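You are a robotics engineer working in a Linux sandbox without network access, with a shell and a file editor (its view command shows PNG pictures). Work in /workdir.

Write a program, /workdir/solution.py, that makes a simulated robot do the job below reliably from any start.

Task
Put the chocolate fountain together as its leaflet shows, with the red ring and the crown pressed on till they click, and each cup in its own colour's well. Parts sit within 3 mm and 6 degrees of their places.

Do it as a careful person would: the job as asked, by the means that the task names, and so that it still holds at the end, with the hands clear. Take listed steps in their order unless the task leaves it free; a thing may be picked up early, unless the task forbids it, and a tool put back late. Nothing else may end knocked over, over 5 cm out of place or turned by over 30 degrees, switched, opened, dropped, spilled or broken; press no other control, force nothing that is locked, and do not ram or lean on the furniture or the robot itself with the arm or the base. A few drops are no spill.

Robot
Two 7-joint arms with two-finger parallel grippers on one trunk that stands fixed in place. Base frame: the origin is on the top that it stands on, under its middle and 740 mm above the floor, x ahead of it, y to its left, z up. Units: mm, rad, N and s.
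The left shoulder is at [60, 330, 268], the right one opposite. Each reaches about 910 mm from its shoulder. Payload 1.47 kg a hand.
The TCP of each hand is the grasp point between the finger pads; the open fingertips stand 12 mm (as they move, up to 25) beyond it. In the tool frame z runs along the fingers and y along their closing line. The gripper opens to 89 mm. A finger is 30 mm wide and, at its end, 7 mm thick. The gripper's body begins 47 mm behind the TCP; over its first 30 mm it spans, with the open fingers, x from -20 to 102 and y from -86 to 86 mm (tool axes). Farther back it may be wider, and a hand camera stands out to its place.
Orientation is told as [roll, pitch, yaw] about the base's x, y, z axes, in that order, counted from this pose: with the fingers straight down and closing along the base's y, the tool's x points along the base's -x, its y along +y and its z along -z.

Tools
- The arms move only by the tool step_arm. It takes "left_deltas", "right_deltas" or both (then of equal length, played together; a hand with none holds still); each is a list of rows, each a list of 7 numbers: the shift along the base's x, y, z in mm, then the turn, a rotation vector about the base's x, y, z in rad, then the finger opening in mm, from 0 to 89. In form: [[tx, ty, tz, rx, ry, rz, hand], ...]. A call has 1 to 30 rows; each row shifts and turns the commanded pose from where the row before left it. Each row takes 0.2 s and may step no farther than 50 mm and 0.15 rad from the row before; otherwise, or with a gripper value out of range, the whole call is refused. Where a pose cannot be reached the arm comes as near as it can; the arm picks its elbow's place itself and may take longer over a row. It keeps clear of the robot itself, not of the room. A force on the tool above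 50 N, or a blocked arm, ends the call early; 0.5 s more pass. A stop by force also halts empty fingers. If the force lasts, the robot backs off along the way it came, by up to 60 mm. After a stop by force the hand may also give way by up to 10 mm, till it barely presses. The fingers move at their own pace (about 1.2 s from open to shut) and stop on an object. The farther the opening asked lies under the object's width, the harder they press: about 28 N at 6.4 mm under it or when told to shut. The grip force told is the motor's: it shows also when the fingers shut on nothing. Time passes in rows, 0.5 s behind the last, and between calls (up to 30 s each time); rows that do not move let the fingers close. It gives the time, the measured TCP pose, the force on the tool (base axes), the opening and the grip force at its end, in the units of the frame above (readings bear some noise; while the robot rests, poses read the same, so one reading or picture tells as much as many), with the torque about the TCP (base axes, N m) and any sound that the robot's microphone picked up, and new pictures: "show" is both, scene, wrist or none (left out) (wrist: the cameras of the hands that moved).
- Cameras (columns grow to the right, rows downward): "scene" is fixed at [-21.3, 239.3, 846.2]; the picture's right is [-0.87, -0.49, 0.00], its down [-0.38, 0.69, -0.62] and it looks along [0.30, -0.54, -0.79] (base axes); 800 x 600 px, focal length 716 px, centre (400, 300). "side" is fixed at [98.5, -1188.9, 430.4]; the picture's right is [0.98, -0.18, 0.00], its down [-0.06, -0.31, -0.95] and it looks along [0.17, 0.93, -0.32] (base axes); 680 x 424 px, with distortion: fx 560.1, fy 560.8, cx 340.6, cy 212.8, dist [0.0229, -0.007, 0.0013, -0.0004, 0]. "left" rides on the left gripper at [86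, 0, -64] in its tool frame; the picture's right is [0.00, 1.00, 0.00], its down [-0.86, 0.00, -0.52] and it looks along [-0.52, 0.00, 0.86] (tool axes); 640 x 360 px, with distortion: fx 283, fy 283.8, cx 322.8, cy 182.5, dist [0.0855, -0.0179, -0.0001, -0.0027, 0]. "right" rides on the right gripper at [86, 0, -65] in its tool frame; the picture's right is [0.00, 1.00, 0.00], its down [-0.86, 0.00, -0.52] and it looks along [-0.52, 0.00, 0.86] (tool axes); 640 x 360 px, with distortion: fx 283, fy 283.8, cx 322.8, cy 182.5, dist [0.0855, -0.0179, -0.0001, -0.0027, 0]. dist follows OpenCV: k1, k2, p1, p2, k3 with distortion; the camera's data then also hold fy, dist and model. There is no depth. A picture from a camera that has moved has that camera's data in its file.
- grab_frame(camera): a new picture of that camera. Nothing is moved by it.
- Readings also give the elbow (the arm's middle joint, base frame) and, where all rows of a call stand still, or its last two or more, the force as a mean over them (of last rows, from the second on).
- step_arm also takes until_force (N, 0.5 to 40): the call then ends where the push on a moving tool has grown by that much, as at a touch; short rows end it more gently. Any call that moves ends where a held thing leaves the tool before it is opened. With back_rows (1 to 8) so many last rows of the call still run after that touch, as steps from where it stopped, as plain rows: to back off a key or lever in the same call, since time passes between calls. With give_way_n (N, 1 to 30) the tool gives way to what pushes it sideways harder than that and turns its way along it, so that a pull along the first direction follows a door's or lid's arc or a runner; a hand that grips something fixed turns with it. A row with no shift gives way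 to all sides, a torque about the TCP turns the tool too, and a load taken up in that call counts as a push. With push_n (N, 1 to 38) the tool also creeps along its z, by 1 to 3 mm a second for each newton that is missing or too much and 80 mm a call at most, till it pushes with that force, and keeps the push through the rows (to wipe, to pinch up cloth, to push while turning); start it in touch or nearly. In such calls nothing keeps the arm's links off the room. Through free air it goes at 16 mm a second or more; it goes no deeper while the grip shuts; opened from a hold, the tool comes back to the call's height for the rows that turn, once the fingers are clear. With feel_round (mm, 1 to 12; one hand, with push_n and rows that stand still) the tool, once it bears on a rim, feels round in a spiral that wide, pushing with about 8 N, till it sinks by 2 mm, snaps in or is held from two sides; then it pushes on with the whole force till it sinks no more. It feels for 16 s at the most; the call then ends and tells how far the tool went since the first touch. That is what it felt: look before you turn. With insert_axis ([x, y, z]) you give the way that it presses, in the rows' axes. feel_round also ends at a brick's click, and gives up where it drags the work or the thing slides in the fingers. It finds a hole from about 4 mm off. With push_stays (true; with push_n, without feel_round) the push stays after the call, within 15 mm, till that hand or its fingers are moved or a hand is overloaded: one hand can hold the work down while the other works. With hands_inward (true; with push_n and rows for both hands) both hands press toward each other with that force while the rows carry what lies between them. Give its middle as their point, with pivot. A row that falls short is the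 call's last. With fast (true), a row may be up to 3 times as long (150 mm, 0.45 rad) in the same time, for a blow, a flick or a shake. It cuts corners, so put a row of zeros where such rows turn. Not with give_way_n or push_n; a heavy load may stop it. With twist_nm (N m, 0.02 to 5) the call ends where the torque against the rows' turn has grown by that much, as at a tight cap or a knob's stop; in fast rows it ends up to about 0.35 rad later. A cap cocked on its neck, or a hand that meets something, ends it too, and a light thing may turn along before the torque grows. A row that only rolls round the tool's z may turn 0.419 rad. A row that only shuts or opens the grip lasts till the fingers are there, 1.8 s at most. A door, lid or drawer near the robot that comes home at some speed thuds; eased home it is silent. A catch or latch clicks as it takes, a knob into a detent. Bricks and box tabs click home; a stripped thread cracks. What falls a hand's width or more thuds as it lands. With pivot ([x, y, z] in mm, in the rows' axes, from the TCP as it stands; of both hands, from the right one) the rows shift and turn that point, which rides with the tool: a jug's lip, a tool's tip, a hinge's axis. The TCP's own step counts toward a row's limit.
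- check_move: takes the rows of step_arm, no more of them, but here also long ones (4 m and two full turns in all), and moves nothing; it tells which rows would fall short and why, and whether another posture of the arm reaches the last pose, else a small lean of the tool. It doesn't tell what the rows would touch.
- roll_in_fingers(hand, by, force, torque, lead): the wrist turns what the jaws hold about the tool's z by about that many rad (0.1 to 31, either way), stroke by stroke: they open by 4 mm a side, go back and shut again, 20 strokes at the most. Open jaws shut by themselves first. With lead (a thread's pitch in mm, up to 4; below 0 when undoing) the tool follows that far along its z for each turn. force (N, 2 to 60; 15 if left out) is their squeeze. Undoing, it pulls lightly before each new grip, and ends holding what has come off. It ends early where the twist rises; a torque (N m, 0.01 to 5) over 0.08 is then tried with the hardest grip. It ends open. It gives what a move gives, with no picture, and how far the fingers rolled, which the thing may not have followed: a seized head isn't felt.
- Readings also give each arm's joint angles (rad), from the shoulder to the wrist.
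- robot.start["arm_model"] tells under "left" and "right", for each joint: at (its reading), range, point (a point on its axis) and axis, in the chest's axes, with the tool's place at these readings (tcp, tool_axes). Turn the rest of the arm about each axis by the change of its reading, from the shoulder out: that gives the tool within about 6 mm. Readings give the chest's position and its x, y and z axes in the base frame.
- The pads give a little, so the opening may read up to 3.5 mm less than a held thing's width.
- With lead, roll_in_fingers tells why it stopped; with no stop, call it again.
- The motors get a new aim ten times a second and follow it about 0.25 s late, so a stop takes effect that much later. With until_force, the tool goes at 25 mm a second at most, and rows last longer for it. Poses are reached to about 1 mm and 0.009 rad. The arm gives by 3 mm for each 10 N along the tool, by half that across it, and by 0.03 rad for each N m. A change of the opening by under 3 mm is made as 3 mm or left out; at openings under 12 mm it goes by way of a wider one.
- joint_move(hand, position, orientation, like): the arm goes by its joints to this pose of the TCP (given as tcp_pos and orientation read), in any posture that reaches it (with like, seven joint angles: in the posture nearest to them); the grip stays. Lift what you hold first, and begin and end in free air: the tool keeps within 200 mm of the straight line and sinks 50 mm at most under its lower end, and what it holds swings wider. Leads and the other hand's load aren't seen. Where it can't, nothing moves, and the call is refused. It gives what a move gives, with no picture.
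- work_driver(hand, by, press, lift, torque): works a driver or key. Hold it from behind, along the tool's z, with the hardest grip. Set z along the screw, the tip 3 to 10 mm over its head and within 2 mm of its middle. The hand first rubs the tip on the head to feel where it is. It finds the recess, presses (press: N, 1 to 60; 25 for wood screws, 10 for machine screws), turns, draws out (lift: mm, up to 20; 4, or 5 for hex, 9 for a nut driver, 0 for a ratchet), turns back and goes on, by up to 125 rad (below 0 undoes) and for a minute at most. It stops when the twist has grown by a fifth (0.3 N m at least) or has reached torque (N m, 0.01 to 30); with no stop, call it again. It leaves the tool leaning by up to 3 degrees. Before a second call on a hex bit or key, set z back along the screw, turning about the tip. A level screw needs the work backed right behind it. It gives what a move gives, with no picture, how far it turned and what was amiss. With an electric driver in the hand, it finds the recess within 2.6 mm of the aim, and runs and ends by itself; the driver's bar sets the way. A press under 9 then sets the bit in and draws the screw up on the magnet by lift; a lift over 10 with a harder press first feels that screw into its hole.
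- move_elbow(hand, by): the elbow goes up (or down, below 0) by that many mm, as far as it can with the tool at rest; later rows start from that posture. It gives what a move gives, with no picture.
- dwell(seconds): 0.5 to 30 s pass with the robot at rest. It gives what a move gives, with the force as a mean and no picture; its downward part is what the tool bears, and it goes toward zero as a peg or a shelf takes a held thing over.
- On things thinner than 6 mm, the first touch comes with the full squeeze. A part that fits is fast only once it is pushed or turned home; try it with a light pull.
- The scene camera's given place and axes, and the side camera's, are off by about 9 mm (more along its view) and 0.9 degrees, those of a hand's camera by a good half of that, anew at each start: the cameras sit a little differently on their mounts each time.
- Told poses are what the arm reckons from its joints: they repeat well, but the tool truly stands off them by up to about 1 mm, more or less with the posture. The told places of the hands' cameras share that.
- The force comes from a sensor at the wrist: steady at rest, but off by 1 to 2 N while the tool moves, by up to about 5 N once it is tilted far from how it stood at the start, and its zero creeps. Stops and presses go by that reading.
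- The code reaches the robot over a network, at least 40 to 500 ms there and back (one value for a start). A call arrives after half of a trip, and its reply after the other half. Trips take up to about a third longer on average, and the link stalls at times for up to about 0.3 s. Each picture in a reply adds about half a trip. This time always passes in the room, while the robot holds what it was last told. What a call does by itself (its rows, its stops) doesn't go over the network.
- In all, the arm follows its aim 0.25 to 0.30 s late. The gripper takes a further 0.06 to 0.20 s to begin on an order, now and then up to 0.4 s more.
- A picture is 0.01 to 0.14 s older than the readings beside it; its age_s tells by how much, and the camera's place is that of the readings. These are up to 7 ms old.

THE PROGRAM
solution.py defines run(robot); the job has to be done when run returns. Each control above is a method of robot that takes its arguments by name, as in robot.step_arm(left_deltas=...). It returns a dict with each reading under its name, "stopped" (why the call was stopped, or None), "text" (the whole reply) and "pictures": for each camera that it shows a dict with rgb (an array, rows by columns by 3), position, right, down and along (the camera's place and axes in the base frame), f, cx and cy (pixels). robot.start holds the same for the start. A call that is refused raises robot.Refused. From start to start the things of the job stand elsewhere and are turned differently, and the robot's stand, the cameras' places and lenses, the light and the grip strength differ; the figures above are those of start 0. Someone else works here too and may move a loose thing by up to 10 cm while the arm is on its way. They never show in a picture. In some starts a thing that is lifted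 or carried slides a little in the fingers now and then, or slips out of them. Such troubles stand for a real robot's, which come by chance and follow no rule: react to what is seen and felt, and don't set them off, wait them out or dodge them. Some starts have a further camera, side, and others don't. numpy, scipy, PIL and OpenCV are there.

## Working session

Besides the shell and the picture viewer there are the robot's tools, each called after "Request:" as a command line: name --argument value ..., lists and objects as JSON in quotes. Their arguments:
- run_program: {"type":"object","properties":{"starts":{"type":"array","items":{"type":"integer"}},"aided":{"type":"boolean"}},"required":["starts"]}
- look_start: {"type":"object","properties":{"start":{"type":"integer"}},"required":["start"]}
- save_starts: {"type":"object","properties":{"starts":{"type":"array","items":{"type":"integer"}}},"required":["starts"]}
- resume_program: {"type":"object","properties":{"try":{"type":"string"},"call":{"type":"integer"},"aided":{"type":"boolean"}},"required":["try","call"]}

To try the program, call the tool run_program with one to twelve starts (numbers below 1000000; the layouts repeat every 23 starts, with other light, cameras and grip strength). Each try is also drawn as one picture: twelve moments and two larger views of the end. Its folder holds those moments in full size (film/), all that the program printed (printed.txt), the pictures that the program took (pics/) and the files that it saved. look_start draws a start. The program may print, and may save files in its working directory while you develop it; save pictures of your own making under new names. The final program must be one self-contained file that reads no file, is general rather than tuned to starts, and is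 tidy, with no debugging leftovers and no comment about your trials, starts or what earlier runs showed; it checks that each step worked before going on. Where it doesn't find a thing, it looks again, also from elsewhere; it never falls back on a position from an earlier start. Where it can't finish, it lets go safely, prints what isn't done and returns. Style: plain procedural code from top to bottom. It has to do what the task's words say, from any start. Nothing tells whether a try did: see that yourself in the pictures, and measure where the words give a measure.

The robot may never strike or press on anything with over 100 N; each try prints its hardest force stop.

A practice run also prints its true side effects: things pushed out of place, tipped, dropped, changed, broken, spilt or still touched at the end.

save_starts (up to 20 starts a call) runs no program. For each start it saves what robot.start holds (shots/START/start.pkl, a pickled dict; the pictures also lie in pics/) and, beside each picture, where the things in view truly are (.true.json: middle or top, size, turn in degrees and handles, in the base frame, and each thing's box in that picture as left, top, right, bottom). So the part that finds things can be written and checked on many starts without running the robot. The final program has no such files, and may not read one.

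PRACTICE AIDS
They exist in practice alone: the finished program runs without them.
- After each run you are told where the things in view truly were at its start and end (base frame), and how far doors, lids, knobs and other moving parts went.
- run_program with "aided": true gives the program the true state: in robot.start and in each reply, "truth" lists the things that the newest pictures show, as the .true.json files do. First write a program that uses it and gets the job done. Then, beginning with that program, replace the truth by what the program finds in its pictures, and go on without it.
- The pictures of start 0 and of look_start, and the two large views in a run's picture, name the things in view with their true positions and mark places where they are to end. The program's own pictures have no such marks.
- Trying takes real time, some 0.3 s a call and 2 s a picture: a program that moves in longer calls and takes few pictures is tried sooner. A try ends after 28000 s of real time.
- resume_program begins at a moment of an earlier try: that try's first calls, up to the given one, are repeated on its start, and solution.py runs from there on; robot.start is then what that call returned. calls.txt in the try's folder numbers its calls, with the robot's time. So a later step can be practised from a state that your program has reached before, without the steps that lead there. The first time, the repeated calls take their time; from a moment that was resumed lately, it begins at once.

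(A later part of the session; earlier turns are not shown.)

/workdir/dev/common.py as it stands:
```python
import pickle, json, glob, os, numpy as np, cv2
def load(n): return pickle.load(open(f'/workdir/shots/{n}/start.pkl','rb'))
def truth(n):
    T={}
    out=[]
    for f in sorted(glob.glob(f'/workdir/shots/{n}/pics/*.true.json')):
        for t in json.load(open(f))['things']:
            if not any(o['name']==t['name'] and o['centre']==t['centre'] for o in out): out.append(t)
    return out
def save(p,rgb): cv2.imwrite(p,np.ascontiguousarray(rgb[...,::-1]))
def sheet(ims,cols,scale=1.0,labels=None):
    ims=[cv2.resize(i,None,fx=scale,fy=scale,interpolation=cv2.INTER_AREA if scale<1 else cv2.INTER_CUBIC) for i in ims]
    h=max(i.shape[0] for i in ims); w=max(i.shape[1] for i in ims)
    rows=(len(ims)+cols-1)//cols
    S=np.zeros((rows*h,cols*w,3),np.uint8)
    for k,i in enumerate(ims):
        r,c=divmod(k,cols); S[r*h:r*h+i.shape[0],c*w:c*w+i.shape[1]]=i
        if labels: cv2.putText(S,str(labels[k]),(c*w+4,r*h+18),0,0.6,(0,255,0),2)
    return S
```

View /tmp/s0.png

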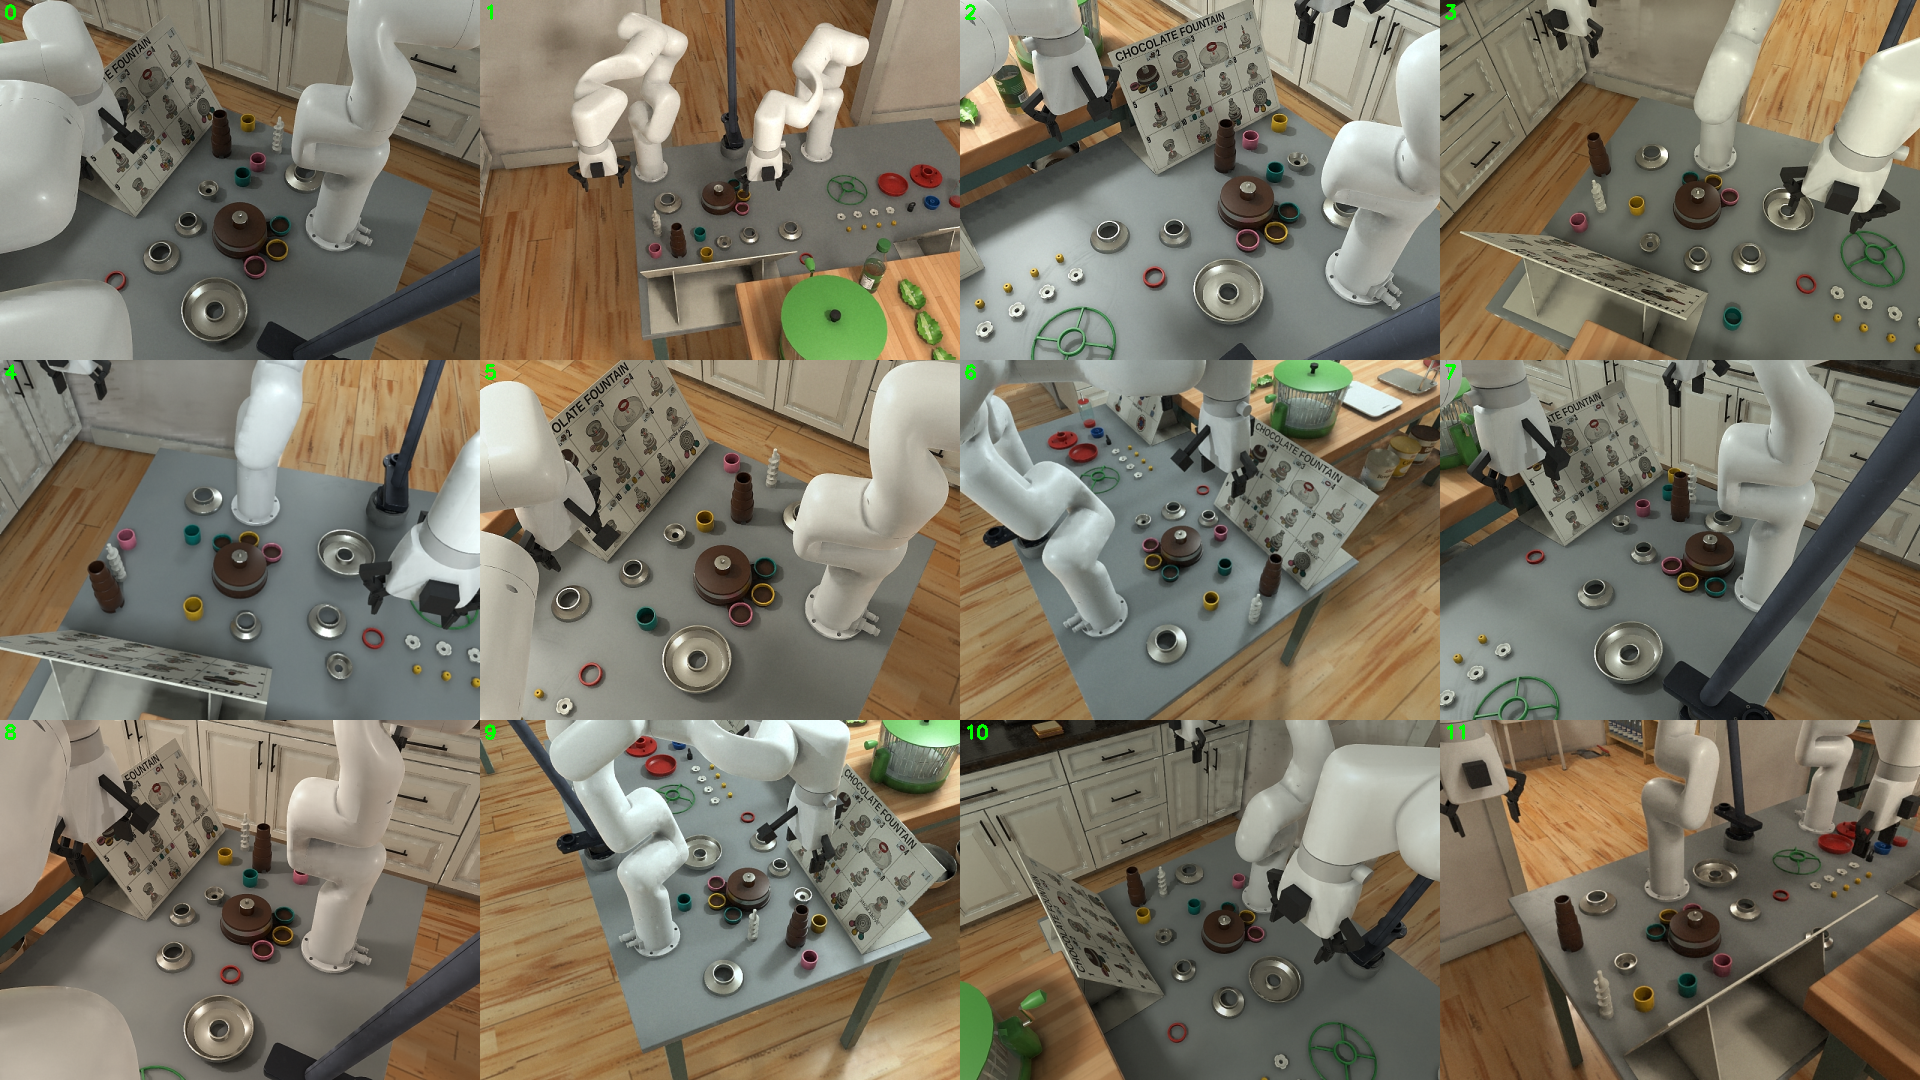

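View /tmp/s1.png

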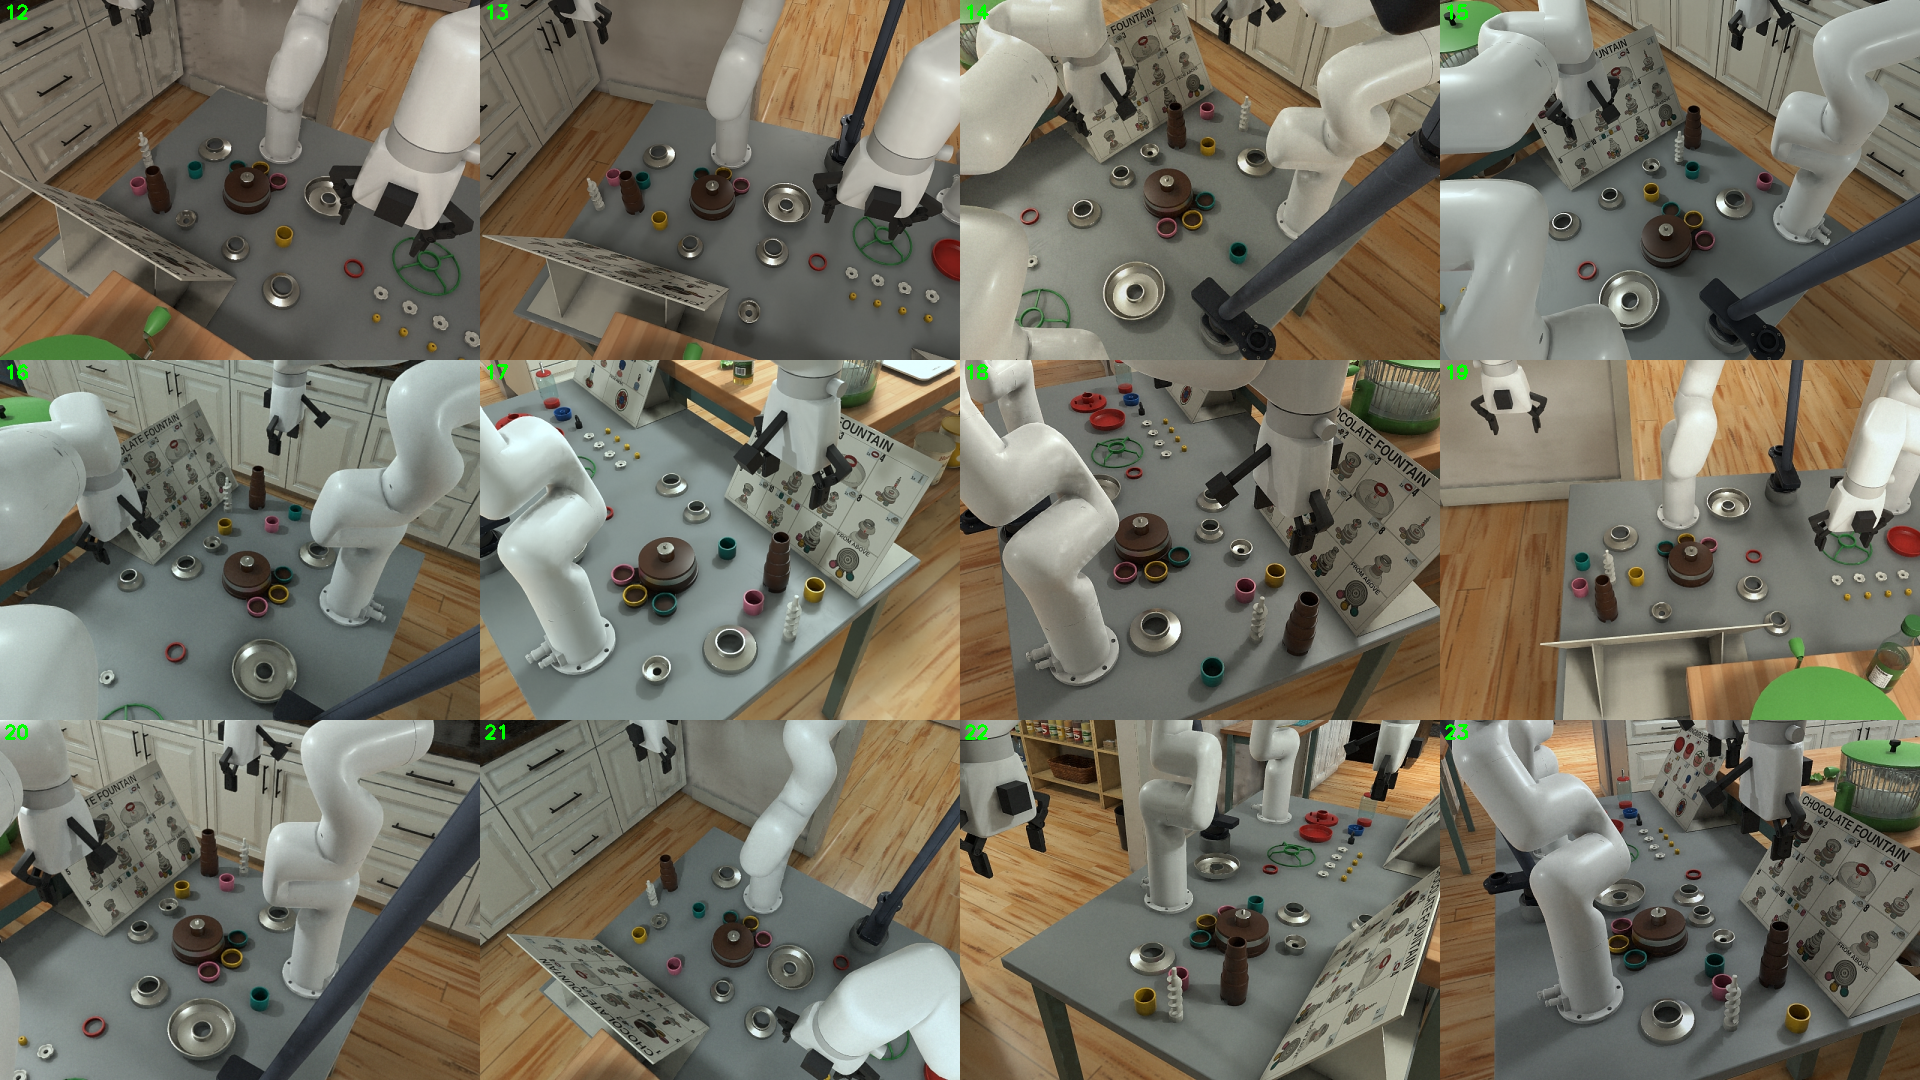

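```bash
cd /workdir/dev; python3 -c "
from common import *
im=load(2)['pictures']['scene']['rgb'][0:300,240:570]
a=cv2.resize(im,None,fx=4,fy=4,interpolation=cv2.INTER_LANCZOS4)
save('/tmp/a.png',a)
for n in range(23):
    for t in truth(n):
        if 'leaflet' in t['name'] or 'base' in t['name']: print(n,t)
names=set()
for n in range(40):
    for t in truth(n):
        names.add((t['name'],tuple(t.get('size',[]))))
for x in sorted(names): print(x)
"
```

```text
0 {'name': 'fountain base', 'centre': [211.0, -206.0, 44.0], 'size': [169.0, 182.0, 87.0], 'yaw': -90.0, 'tilt': 0, 'foot_top_z': [0.0, 87.0]}
0 {'name': 'fountain leaflet', 'centre': [578.0, -330.0, 133.0], 'size': [420.0, 193.0, 265.0], 'yaw': -88.0, 'tilt': 0, 'foot_top_z': [0.0, 265.0], 'box': [-27, 119, 297, 378]}
1 {'name': 'fountain base', 'centre': [258.0, -75.0, 44.0], 'size': [169.0, 182.0, 87.0], 'yaw': -176.0, 'tilt': 0, 'foot_top_z': [0.0, 87.0]}
1 {'name': 'fountain leaflet', 'centre': [637.0, -171.0, 133.0], 'size': [420.0, 193.0, 265.0], 'yaw': -91.0, 'tilt': 0, 'foot_top_z': [0.0, 265.0], 'box': [-27, 151, 369, 378]}
2 {'name': 'fountain base', 'centre': [298.0, -270.0, 44.0], 'size': [169.0, 182.0, 87.0], 'yaw': -90.0, 'tilt': 0, 'foot_top_z': [0.0, 87.0]}
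3 {'name': 'fountain base', 'centre': [231.0, -309.0, 44.0], 'size': [169.0, 182.0, 87.0], 'yaw': -98.0, 'tilt': 0, 'foot_top_z': [0.0, 87.0], 'box': [6, -12, 135, 19]}
4 {'name': 'fountain base', 'centre': [248.0, -320.0, 44.0], 'size': [169.0, 182.0, 87.0], 'yaw': -90.0, 'tilt': 0, 'foot_top_z': [0.0, 87.0]}
5 {'name': 'fountain base', 'centre': [270.0, -272.0, 44.0], 'size': [169.0, 182.0, 87.0], 'yaw': -85.0, 'tilt': 0, 'foot_top_z': [0.0, 87.0]}
6 {'name': 'fountain base', 'centre': [314.0, -271.0, 44.0], 'size': [169.0, 182.0, 87.0], 'yaw': -93.0, 'tilt': 0, 'foot_top_z': [0.0, 87.0], 'box': [-27, -13, 128, 38]}
7 {'name': 'fountain base', 'centre': [211.0, -314.0, 44.0], 'size': [169.0, 182.0, 87.0], 'yaw': -178.0, 'tilt': 0, 'foot_top_z': [0.0, 87.0], 'box': [90, -8, 113, -6]}
7 {'name': 'fountain leaflet', 'centre': [634.0, -380.0, 133.0], 'size': [420.0, 193.0, 265.0], 'yaw': -90.0, 'tilt': 0, 'foot_top_z': [0.0, 265.0], 'box': [-27, 184, 253, 378]}
8 {'name': 'fountain base', 'centre': [235.0, -316.0, 44.0], 'size': [169.0, 182.0, 87.0], 'yaw': -92.0, 'tilt': 0, 'foot_top_z': [0.0, 87.0], 'box': [33, -11, 163, 28]}
9 {'name': 'fountain base', 'centre': [317.0, -288.0, 44.0], 'size': [169.0, 182.0, 87.0], 'yaw': -90.0, 'tilt': 0, 'foot_top_z': [0.0, 87.0], 'box': [8, -12, 183, 48]}
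10 {'name': 'fountain base', 'centre': [223.0, -287.0, 44.0], 'size': [169.0, 182.0, 87.0], 'yaw': -87.0, 'tilt': 0, 'foot_top_z': [0.0, 87.0], 'box': [22, -11, 170, 76]}
11 {'name': 'fountain base', 'centre': [245.0, -400.0, 44.0], 'size': [169.0, 182.0, 87.0], 'yaw': -85.0, 'tilt': 0, 'foot_top_z': [0.0, 87.0]}
12 {'name': 'fountain base', 'centre': [240.0, -328.0, 44.0], 'size': [169.0, 182.0, 87.0], 'yaw': -84.0, 'tilt': 0, 'foot_top_z': [0.0, 87.0]}
13 {'name': 'fountain base', 'centre': [226.0, -325.0, 44.0], 'size': [169.0, 182.0, 87.0], 'yaw': -91.0, 'tilt': 0, 'foot_top_z': [0.0, 87.0]}
14 {'name': 'fountain base', 'centre': [303.0, -131.0, 44.0], 'size': [169.0, 182.0, 87.0], 'yaw': -93.0, 'tilt': 0, 'foot_top_z': [0.0, 87.0], 'box': [165, -5, 297, 96]}
14 {'name': 'fountain leaflet', 'centre': [634.0, -280.0, 133.0], 'size': [420.0, 193.0, 265.0], 'yaw': -90.0, 'tilt': 0, 'foot_top_z': [0.0, 265.0], 'box': [-27, 186, 305, 378]}
15 {'name': 'fountain base', 'centre': [241.0, -65.0, 44.0], 'size': [169.0, 182.0, 87.0], 'yaw': 1.0, 'tilt': 0, 'foot_top_z': [0.0, 87.0]}
15 {'name': 'fountain leaflet', 'centre': [630.0, -171.0, 133.0], 'size': [420.0, 193.0, 265.0], 'yaw': -92.0, 'tilt': 0, 'foot_top_z': [0.0, 265.0], 'box': [-27, 150, 391, 378]}
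16 {'name': 'fountain base', 'centre': [274.0, -262.0, 44.0], 'size': [169.0, 182.0, 87.0], 'yaw': -93.0, 'tilt': 0, 'foot_top_z': [0.0, 87.0], 'box': [45, -10, 84, -7]}
17 {'name': 'fountain base', 'centre': [260.0, -292.0, 44.0], 'size': [169.0, 182.0, 87.0], 'yaw': -79.0, 'tilt': 0, 'foot_top_z': [0.0, 87.0]}
17 {'name': 'fountain leaflet', 'centre': [634.0, -380.0, 133.0], 'size': [420.0, 193.0, 265.0], 'yaw': -90.0, 'tilt': 0, 'foot_top_z': [0.0, 265.0], 'box': [-27, 125, 243, 370]}
18 {'name': 'fountain base', 'centre': [240.0, -135.0, 44.0], 'size': [169.0, 182.0, 87.0], 'yaw': 0.0, 'tilt': 0, 'foot_top_z': [0.0, 87.0], 'box': [164, -5, 318, 88]}
18 {'name': 'fountain leaflet', 'centre': [634.0, -280.0, 133.0], 'size': [420.0, 193.0, 265.0], 'yaw': -90.0, 'tilt': 0, 'foot_top_z': [0.0, 265.0], 'box': [-22, 205, 309, 378]}
19 {'name': 'fountain base', 'centre': [248.0, -320.0, 44.0], 'size': [169.0, 182.0, 87.0], 'yaw': -90.0, 'tilt': 0, 'foot_top_z': [0.0, 87.0]}
20 {'name': 'fountain base', 'centre': [298.0, -270.0, 44.0], 'size': [169.0, 182.0, 87.0], 'yaw': -90.0, 'tilt': 0, 'foot_top_z': [0.0, 87.0], 'box': [20, -11, 181, 85]}
20 {'name': 'fountain leaflet', 'centre': [634.0, -380.0, 133.0], 'size': [420.0, 193.0, 265.0], 'yaw': -90.0, 'tilt': 0, 'foot_top_z': [0.0, 265.0], 'box': [-27, 181, 256, 378]}
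21 {'name': 'fountain base', 'centre': [239.0, -305.0, 44.0], 'size': [169.0, 182.0, 87.0], 'yaw': -90.0, 'tilt': 0, 'foot_top_z': [0.0, 87.0]}
22 {'name': 'fountain base', 'centre': [269.0, -374.0, 44.0], 'size': [169.0, 182.0, 87.0], 'yaw': -91.0, 'tilt': 0, 'foot_top_z': [0.0, 87.0]}
('bee guard', (15.0, 15.0, 14.0))
('feeder flower', (30.0, 30.0, 10.0))
('fountain auger', (26.0, 27.0, 122.0))
('fountain base', (169.0, 182.0, 87.0))
('fountain bowl', (132.0, 132.0, 28.0))
('fountain crown', (48.0, 50.0, 24.0))
('fountain leaflet', (420.0, 193.0, 265.0))
('fountain tower', (53.0, 53.0, 136.0))
('large fountain tier', (104.0, 104.0, 27.0))
('lid', (32.0, 32.0, 16.0))
('medium fountain tier', (86.0, 86.0, 27.0))
('perch ring', (149.0, 149.0, 24.0))
('salad oil bottle', (56.0, 56.0, 198.0))
('sealing ring', (42.0, 44.0, 10.0))
('small fountain tier', (70.0, 70.0, 27.0))
('spinner crank', ())
('topping cup', (40.0, 40.0, 34.0))
```

View /tmp/a.png

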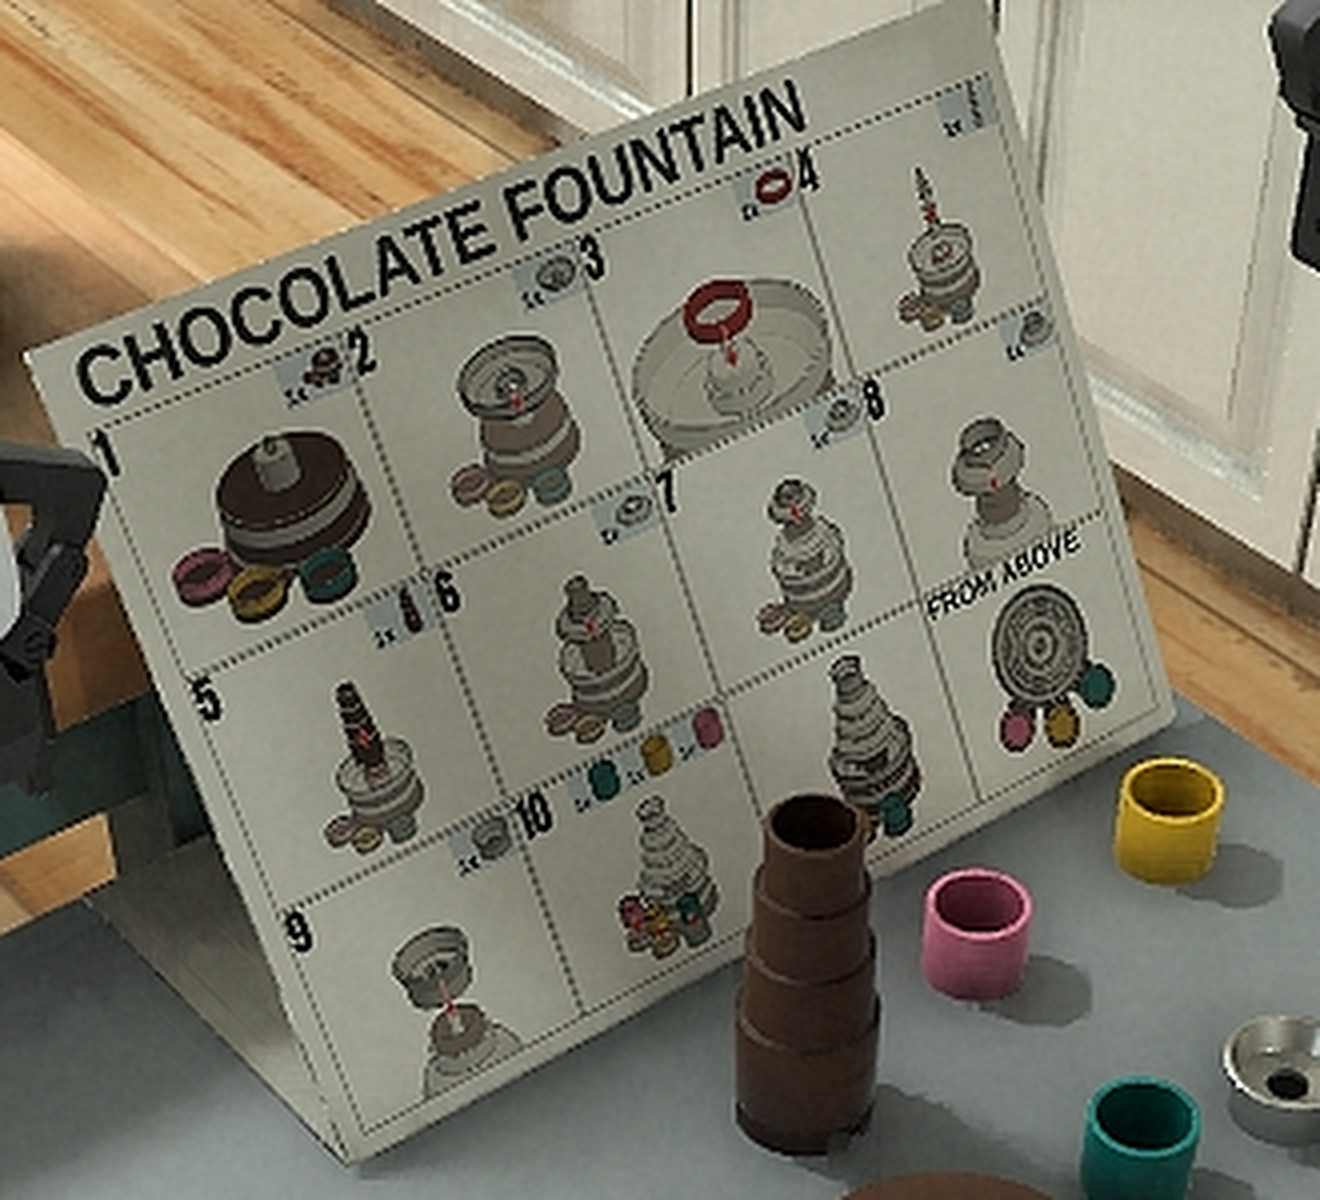

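Request:
look_start --start 2

```text
clock: 0.0
left_tcp_pos: [490.4, -8.6, 284.0]
left_orientation: [0.0, 0.0, 0.0]
left_force: [0.0, 0.0, 0.0]
left_wrist_torque: [0.0, 0.0, 0.0]
left_gripper_width: 88.8
left_finger_force: 0.0
left_joint angles: [0.422, 0.248, 0.284, 1.58, -0.072, 1.323, -2.428]
left_elbow: [164.0, 267.1, 540.1]
right_tcp_pos: [359.7, -465.0, 361.9]
right_orientation: [0.0, 0.0, 0.002]
right_force: [0.0, 0.0, 0.0]
right_wrist_torque: [0.0, 0.0, 0.0]
right_gripper_width: 88.8
right_finger_force: 0.1
right_joint angles: [-0.977, -0.553, 0.394, 2.119, 0.204, 1.541, 2.496]
right_elbow: [13.9, -225.1, 543.0]
chest position: [0.0, -0.0, 268.0]
chest axes: [[1.0, 0.0, 0.0], [0.0, 1.0, 0.0], [0.0, 0.0, 1.0]]
pictures: runs/003_start2/pics/000_scene.png, runs/003_start2/pics/000_right.png, runs/003_start2/pics/000_left.png, runs/003_start2/pics/000_side.png
```

View /workdir/runs/003_start2/pics/000_scene.png

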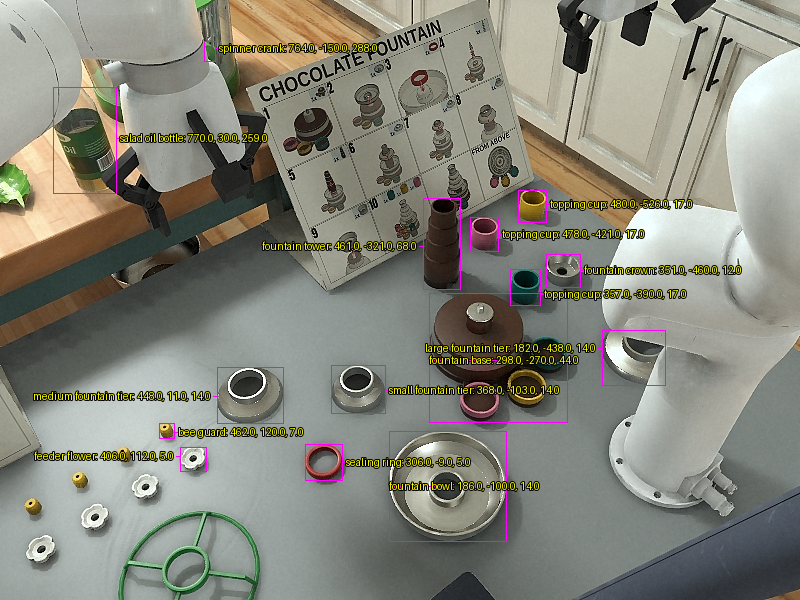

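```bash
cd /workdir/dev; python3 -c "
from common import *
ns=range(0,12)
save(f'/tmp/s0.png',sheet([load(n)['pictures']['side']['rgb'] for n in ns],4,0.7,list(ns)))
for n in range(40):
    p=load(n)['pictures']
    print(n,p['side']['position'],p['side']['f'],p['side']['rgb'].shape,p['scene']['rgb'].shape,p['right']['f'],p['right']['cx'],p['right']['cy'],p['right']['dist'],p['right']['rgb'].shape, (p['right']['position']-np.array(load(n)['right_tcp_pos'])).round(1), p['right']['along'],p['left']['f'])
"
```

```text
0 [   98.5 -1188.9   430.4] 560.1 (424, 680, 3) (600, 800, 3) 283.0 322.8 182.5 [ 0.0855 -0.0179 -0.0001 -0.0027  0.    ] (360, 640, 3) [-85.6   1.3  65.1] [ 5.168e-01  1.000e-04 -8.561e-01] 283.0
1 [  95.9 -959.1  356.7] 560.1 (424, 680, 3) (600, 800, 3) 283.0 322.8 182.5 [ 0.0855 -0.0179 -0.0001 -0.0027  0.    ] (360, 640, 3) [-86.    0.6  64.9] [ 5.188e-01 -1.000e-04 -8.549e-01] 283.0
2 [ -17.2 -995.9  492.9] 534.3 (424, 680, 3) (600, 800, 3) 283.0 322.8 182.5 [ 0.0855 -0.0179 -0.0001 -0.0027  0.    ] (360, 640, 3) [-86.5   0.7  64.9] [ 5.166e-01  4.000e-04 -8.562e-01] 283.0
3 [  -64.8 -1490.8   513.5] 560.1 (424, 680, 3) (600, 800, 3) 283.0 322.8 182.5 [ 0.0855 -0.0179 -0.0001 -0.0027  0.    ] (360, 640, 3) [-86.    1.2  65.4] [ 0.5174 -0.0014 -0.8557] 283.0
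4 [ -170.6 -1143.1   324.5] 560.1 (424, 680, 3) (600, 800, 3) 283.0 322.8 182.5 [ 0.0855 -0.0179 -0.0001 -0.0027  0.    ] (360, 640, 3) [-86.8  -1.   65.2] [ 5.172e-01  2.000e-04 -8.559e-01] 283.0
5 [   64.  -1104.9   530. ] 560.1 (424, 680, 3) (600, 800, 3) 283.0 322.8 182.5 [ 0.0855 -0.0179 -0.0001 -0.0027  0.    ] (360, 640, 3) [-87.3   0.   64.7] [ 0.5214 -0.0049 -0.8533] 283.0
6 [   25.9 -1381.9   540.8] 560.1 (424, 680, 3) (600, 800, 3) 283.0 322.8 182.5 [ 0.0855 -0.0179 -0.0001 -0.0027  0.    ] (360, 640, 3) [-86.7   1.   64.6] [ 5.177e-01 -3.000e-04 -8.555e-01] 283.0
7 [ -101.6 -1015.7   343.8] 560.1 (424, 680, 3) (600, 800, 3) 283.0 322.8 182.5 [ 0.0855 -0.0179 -0.0001 -0.0027  0.    ] (360, 640, 3) [-85.4   0.3  65.1] [ 0.5154 -0.002  -0.8569] 283.0
8 [ -133.4 -1101.    423.4] 560.1 (424, 680, 3) (600, 800, 3) 283.0 322.8 182.5 [ 0.0855 -0.0179 -0.0001 -0.0027  0.    ] (360, 640, 3) [-85.    0.1  65.1] [ 5.172e-01  2.000e-04 -8.558e-01] 283.0
9 [   52.  -1108.8   438.2] 551.7 (424, 680, 3) (600, 800, 3) 283.0 322.8 182.5 [ 0.0855 -0.0179 -0.0001 -0.0027  0.    ] (360, 640, 3) [-85.7  -1.   65.1] [ 5.162e-01 -2.000e-04 -8.565e-01] 283.0
10 [ -160.2 -1077.1   475. ] 524.9 (424, 680, 3) (600, 800, 3) 283.0 322.8 182.5 [ 0.0855 -0.0179 -0.0001 -0.0027  0.    ] (360, 640, 3) [-84.9   0.3  64.9] [ 5.174e-01 -8.000e-04 -8.558e-01] 283.0
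11 [ -175.7 -1177.1   431.1] 560.1 (424, 680, 3) (600, 800, 3) 283.0 322.8 182.5 [ 0.0855 -0.0179 -0.0001 -0.0027  0.    ] (360, 640, 3) [-86.7  -0.9  64.9] [ 0.5172 -0.0034 -0.8558] 283.0
12 [ -137.9 -1060.    457.6] 560.1 (424, 680, 3) (600, 800, 3) 283.0 322.8 182.5 [ 0.0855 -0.0179 -0.0001 -0.0027  0.    ] (360, 640, 3) [-85.7  -0.7  65. ] [ 5.154e-01  5.000e-04 -8.569e-01] 283.0
13 [ -126.3 -1096.8   468.8] 560.1 (424, 680, 3) (600, 800, 3) 283.0 322.8 182.5 [ 0.0855 -0.0179 -0.0001 -0.0027  0.    ] (360, 640, 3) [-85.6   0.7  64.7] [ 0.5168 -0.001  -0.8561] 283.0
14 [ 835.1 -732.1  554.9] 491.0 (424, 680, 3) (600, 800, 3) 283.0 322.8 182.5 [ 0.0855 -0.0179 -0.0001 -0.0027  0.    ] (360, 640, 3) [-86.   -1.1  64.7] [ 5.188e-01  4.000e-04 -8.549e-01] 283.0
15 [  -92.5 -1274.5   528.1] 560.1 (424, 680, 3) (600, 800, 3) 283.0 322.8 182.5 [ 0.0855 -0.0179 -0.0001 -0.0027  0.    ] (360, 640, 3) [-85.5   0.   65. ] [ 0.5176 -0.0015 -0.8556] 283.0
16 [  -53.  -1003.1   303.5] 557.4 (424, 680, 3) (600, 800, 3) 283.0 322.8 182.5 [ 0.0855 -0.0179 -0.0001 -0.0027  0.    ] (360, 640, 3) [-85.1   0.1  65.2] [ 0.5161 -0.0021 -0.8565] 283.0
17 [ -520.7 -1111.2   519.2] 560.1 (424, 680, 3) (600, 800, 3) 283.0 322.8 182.5 [ 0.0855 -0.0179 -0.0001 -0.0027  0.    ] (360, 640, 3) [-87.5  -0.4  64.9] [ 5.17e-01  8.00e-04 -8.56e-01] 283.0
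18 [603.6 618.8 326.6] 524.0 (424, 680, 3) (600, 800, 3) 283.0 322.8 182.5 [ 0.0855 -0.0179 -0.0001 -0.0027  0.    ] (360, 640, 3) [-86.9   1.2  65. ] [ 0.5183  0.001  -0.8552] 283.0
19 [ -376.8 -1379.2   569.8] 560.1 (424, 680, 3) (600, 800, 3) 283.0 322.8 182.5 [ 0.0855 -0.0179 -0.0001 -0.0027  0.    ] (360, 640, 3) [-86.5   1.2  65. ] [ 5.180e-01 -1.000e-04 -8.553e-01] 283.0
20 [  171.  -1085.3   527.1] 560.1 (424, 680, 3) (600, 800, 3) 283.0 322.8 182.5 [ 0.0855 -0.0179 -0.0001 -0.0027  0.    ] (360, 640, 3) [-87.2  -1.   64.8] [ 5.172e-01 -5.000e-04 -8.559e-01] 283.0
21 [ -215.4 -1109.5   356.9] 560.1 (424, 680, 3) (600, 800, 3) 283.0 322.8 182.5 [ 0.0855 -0.0179 -0.0001 -0.0027  0.    ] (360, 640, 3) [-85.2   0.2  64.9] [ 5.160e-01  8.000e-04 -8.566e-01] 283.0
22 [ -119.2 -1124.6   370.4] 560.1 (424, 680, 3) (600, 800, 3) 283.0 322.8 182.5 [ 0.0855 -0.0179 -0.0001 -0.0027  0.    ] (360, 640, 3) [-86.   -0.6  65. ] [ 5.168e-01 -4.000e-04 -8.560e-01] 283.0
23 [316.3 572.4 354.1] 515.8 (424, 680, 3) (600, 800, 3) 283.0 322.8 182.5 [ 0.0855 -0.0179 -0.0001 -0.0027  0.    ] (360, 640, 3) [-85.4  -0.8  65.1] [ 5.173e-01 -3.000e-04 -8.558e-01] 283.0
24 [ 109.4 -918.2  366.2] 560.1 (424, 680, 3) (600, 800, 3) 283.0 322.8 182.5 [ 0.0855 -0.0179 -0.0001 -0.0027  0.    ] (360, 640, 3) [-87.    0.8  64.8] [ 5.185e-01  8.000e-04 -8.552e-01] 283.0
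25 [ -81.8 -948.7  526.5] 531.4 (424, 680, 3) (600, 800, 3) 283.0 322.8 182.5 [ 0.0855 -0.0179 -0.0001 -0.0027  0.    ] (360, 640, 3) [-86.8   0.4  64.9] [ 0.5191 -0.     -0.8547] 283.0
26 [   71.7 -1150.3   445.5] 560.1 (424, 680, 3) (600, 800, 3) 283.0 322.8 182.5 [ 0.0855 -0.0179 -0.0001 -0.0027  0.    ] (360, 640, 3) [-85.9   1.4  64.7] [ 0.5176 -0.0009 -0.8556] 283.0
27 [   72.8 -1214.1   368.1] 560.1 (424, 680, 3) (600, 800, 3) 283.0 322.8 182.5 [ 0.0855 -0.0179 -0.0001 -0.0027  0.    ] (360, 640, 3) [-86.6   1.2  65.1] [ 5.171e-01  2.000e-04 -8.560e-01] 283.0
28 [ 88.3 532.8 409. ] 559.8 (424, 680, 3) (600, 800, 3) 283.0 322.8 182.5 [ 0.0855 -0.0179 -0.0001 -0.0027  0.    ] (360, 640, 3) [-85.5   0.9  65.1] [ 5.171e-01 -4.000e-04 -8.560e-01] 283.0
29 [  134.4 -1090.1   328. ] 529.8 (424, 680, 3) (600, 800, 3) 283.0 322.8 182.5 [ 0.0855 -0.0179 -0.0001 -0.0027  0.    ] (360, 640, 3) [-86.3   0.8  64.9] [ 5.197e-01 -5.000e-04 -8.544e-01] 283.0
30 [  134.9 -1159.6   415.8] 560.1 (424, 680, 3) (600, 800, 3) 283.0 322.8 182.5 [ 0.0855 -0.0179 -0.0001 -0.0027  0.    ] (360, 640, 3) [-85.4   0.7  64.8] [ 5.180e-01  1.000e-04 -8.554e-01] 283.0
31 [ -351.1 -1387.    450.9] 560.1 (424, 680, 3) (600, 800, 3) 283.0 322.8 182.5 [ 0.0855 -0.0179 -0.0001 -0.0027  0.    ] (360, 640, 3) [-85.    0.5  65. ] [ 0.5173 -0.001  -0.8558] 283.0
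32 [ -312.4 -1746.8   665.8] 560.1 (424, 680, 3) (600, 800, 3) 283.0 322.8 182.5 [ 0.0855 -0.0179 -0.0001 -0.0027  0.    ] (360, 640, 3) [-85.3   0.6  65.2] [ 0.5155  0.0015 -0.857 ] 283.0
33 [ -302.3 -1362.4   624.8] 560.1 (424, 680, 3) (600, 800, 3) 283.0 322.8 182.5 [ 0.0855 -0.0179 -0.0001 -0.0027  0.    ] (360, 640, 3) [-90.3   0.7  62.2] [ 5.163e-01 -6.000e-04 -8.563e-01] 283.0
34 [ -166.3 -1193.9   373.9] 560.1 (424, 680, 3) (600, 800, 3) 283.0 322.8 182.5 [ 0.0855 -0.0179 -0.0001 -0.0027  0.    ] (360, 640, 3) [-87.2  -0.4  64.9] [ 0.5165  0.001  -0.8563] 283.0
35 [ -141.8 -1410.2   585.5] 560.1 (424, 680, 3) (600, 800, 3) 283.0 322.8 182.5 [ 0.0855 -0.0179 -0.0001 -0.0027  0.    ] (360, 640, 3) [-87.   -0.1  64.7] [ 0.5151  0.0042 -0.8571] 283.0
36 [  -41.6 -1187.3   314.3] 560.1 (424, 680, 3) (600, 800, 3) 283.0 322.8 182.5 [ 0.0855 -0.0179 -0.0001 -0.0027  0.    ] (360, 640, 3) [-86.1  -0.8  64.9] [ 5.202e-01  7.000e-04 -8.540e-01] 283.0
37 [ -352.1 -1211.    662.4] 560.1 (424, 680, 3) (600, 800, 3) 283.0 322.8 182.5 [ 0.0855 -0.0179 -0.0001 -0.0027  0.    ] (360, 640, 3) [-87.7   0.5  65. ] [ 5.166e-01  7.000e-04 -8.563e-01] 283.0
38 [ -34.2 -828.7  469.2] 560.1 (424, 680, 3) (600, 800, 3) 283.0 322.8 182.5 [ 0.0855 -0.0179 -0.0001 -0.0027  0.    ] (360, 640, 3) [-85.6   0.8  64.7] [ 0.52    0.0021 -0.8542] 283.0
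39 [   -6.4 -1391.4   356.3] 560.1 (424, 680, 3) (600, 800, 3) 283.0 322.8 182.5 [ 0.0855 -0.0179 -0.0001 -0.0027  0.    ] (360, 640, 3) [-85.8   0.6  64.7] [ 0.518   0.     -0.8553] 283.0
```

View /tmp/s0.png

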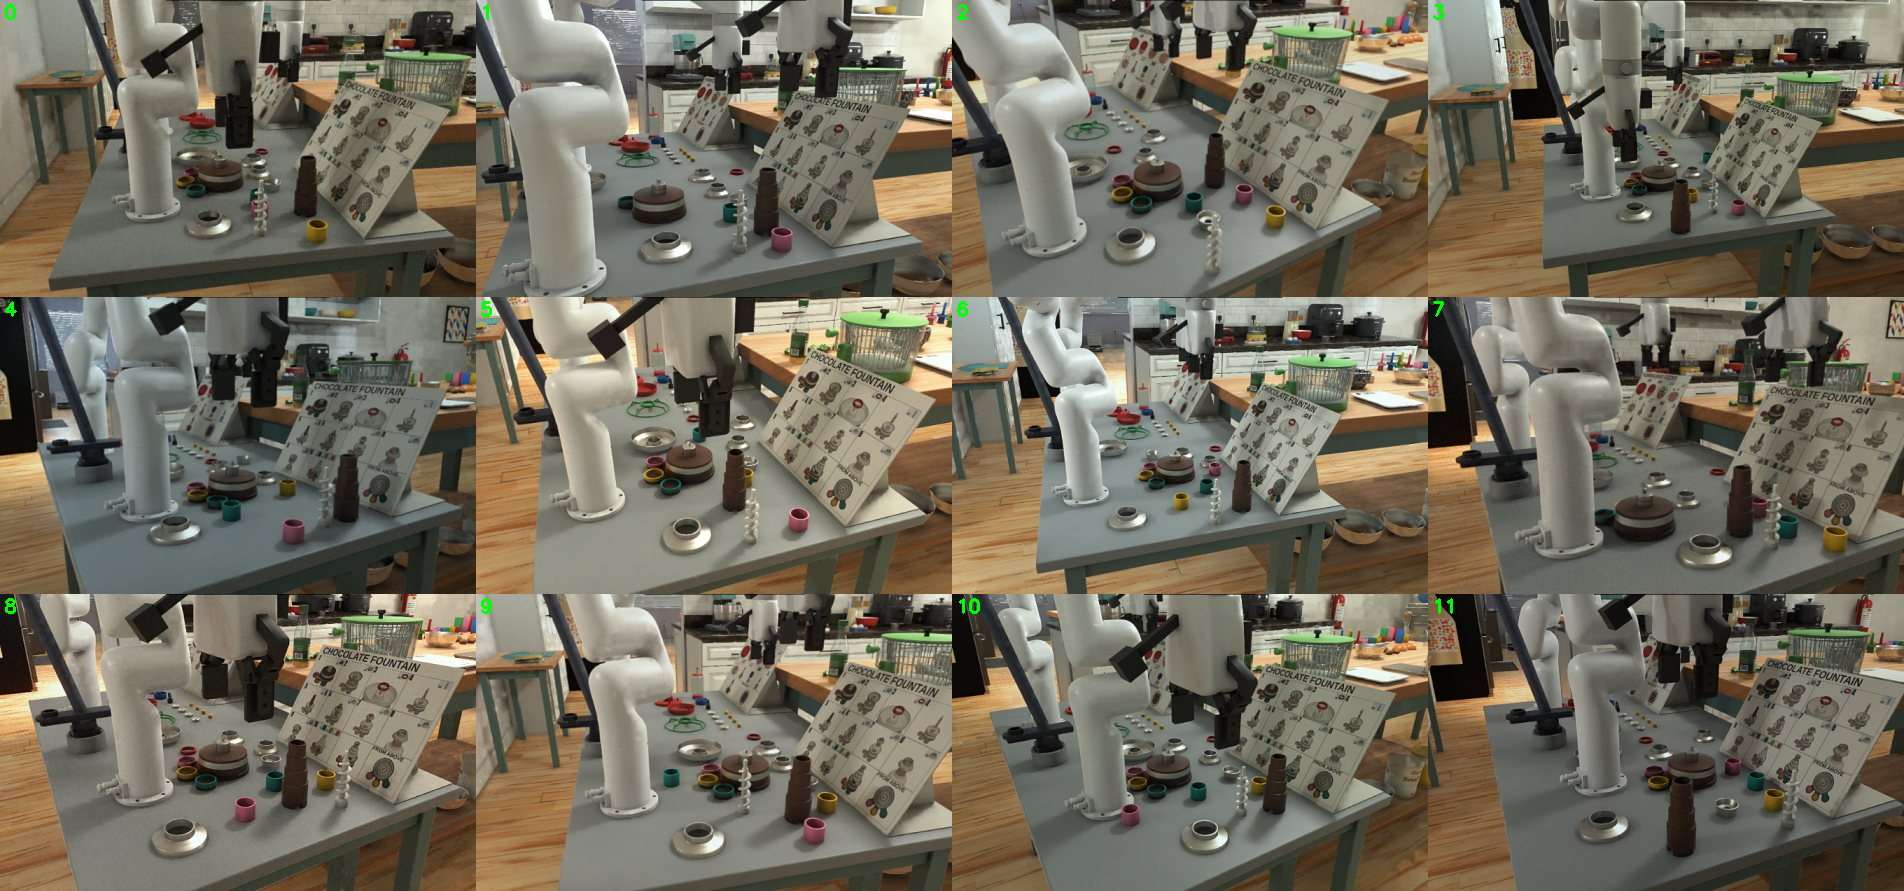

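```bash
cd /workdir; cat > dev/explib.py <<'E'
import os, sys, pickle, time
import numpy as np, cv2
from scipy.spatial.transform import Rotation as Rot
R0=np.diag([-1.,1,-1])
def ori(rpy): return Rot.from_euler('xyz',rpy).as_matrix()@R0
def rpy_of(R): return Rot.from_matrix(R@R0).as_euler('xyz')
S={}
LOG=[]
def upd(r):
    S['r']=r
    return r
def pose(h): 
    r=S['r']; return np.array(r[h+'_tcp_pos'],float), ori(r[h+'_orientation'])
def rows_to(p0,Ra,p1,Rb,g,step=45,ang=0.14):
    rv=Rot.from_matrix(Rb@Ra.T).as_rotvec(); d=np.array(p1,float)-p0
    n=max(1,int(np.ceil(max(np.linalg.norm(d)/step,np.linalg.norm(rv)/ang))))
    return [[*map(float,d/n),*map(float,rv/n),float(g)] for _ in range(n)]
def go(robot,h,p,R=None,g=None,step=45,ang=0.14,**k):
    p0,Ra=pose(h)
    if R is None: R=Ra
    if g is not None: S[h]=g
    rows=rows_to(p0,Ra,p,R,S.get(h,89),step,ang)
    for i in range(0,len(rows),30):
        r=upd(robot.step_arm(**{h+'_deltas':rows[i:i+30]},**k))
        if r['stopped']: print('STOP',r['stopped']); break
    p2,R2=pose(h)
    print('go',h,np.round(p,1),'err',np.round(p2-p,1),round(float(np.linalg.norm(Rot.from_matrix(R2@R.T).as_rotvec())),3),'t',r['clock'],'q',r[h+'_joint angles'],'F',r[h+'_force'],'w',r[h+'_gripper_width'],r[h+'_finger_force'])
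    return r
def grip(robot,h,g):
    S[h]=g
    r=upd(robot.step_arm(**{h+'_deltas':[[0,0,0,0,0,0,g]]}))
    print('grip',g,r[h+'_gripper_width'],r[h+'_finger_force'],r['clock'],r['stopped'])
    return r
def snap(robot,cam,tag):
    r=robot.grab_frame(camera=cam)
    p=dict(r['pictures'][cam]); p['tag']=tag; p['cam']=cam
    p['state']={k:v for k,v in S['r'].items() if k not in('pictures',)}
    p['truth']=r.get('truth')
    LOG.append(p); pickle.dump(LOG,open('log.pkl','wb'))
    return p
def look_pose(target,dist,az,el):
    """tool pose that has the camera at dist from target, looking along heading az, el below level"""
    tilt=(np.pi/2-el)-np.arctan2(0.517,0.856)
    R=Rot.from_euler('z',az).as_matrix()@Rot.from_euler('y',-tilt).as_matrix()@R0
    a=R@np.array([-0.517,0,0.856])
    cam=np.array(target,float)-dist*a
    return cam-R@np.array([86,0,-65.]),R
E
cat dev/explib.py > solution.py; cat >> solution.py <<'E'
def run(robot):
    upd(robot.start)
    print(os.getcwd(),os.listdir('.'),os.path.exists('/workdir/dev'),sys.version,os.cpu_count())
    print([a for a in dir(robot) if not a.startswith('_')])
    r=go(robot,'left',[330,250,380])
    print(r['text']); print(r.keys())
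    r=robot.grab_frame(camera='scene'); print(r['text'],r.keys())
    go(robot,'right',[300,-560,330])
    go(robot,'right',[380,-400,330])
    d=np.radians
    for z,x in ((200,618),(130,573),(60,528)):
        for y in (-440,-230):
            p,R=look_pose([x,y,z],170,0,d(40))
            if z==60: p,R=look_pose([x,y,z],190,0,d(58))
            go(robot,'right',p,R)
            snap(robot,'right','leaf')
    go(robot,'right',[380,-330,300],R0)
    for name,t,az in (('base',[230,-210,60],d(70)),('bowl',[190,-21,14],d(70)),('ring',[410,27,5],d(45)),('small',[354,-169,14],d(20)),('crown',[364,-271,12],d(20)),('tower',[410,-407,80],d(-15)),('auger',[283,-482,70],d(-40)),('large',[181,-434,14],d(-100))):
        p,R=look_pose(t,200 if name in('tower','auger','base') else 170,az,d(59))
        q,_=pose('right')
        go(robot,'right',[q[0],q[1],220])
        go(robot,'right',[p[0],p[1],220],R)
        if name in('auger','tower'): p[2]=max(p[2],170)
        go(robot,'right',p,R)
        snap(robot,'right',name)
E
```

```text
(no output)
```

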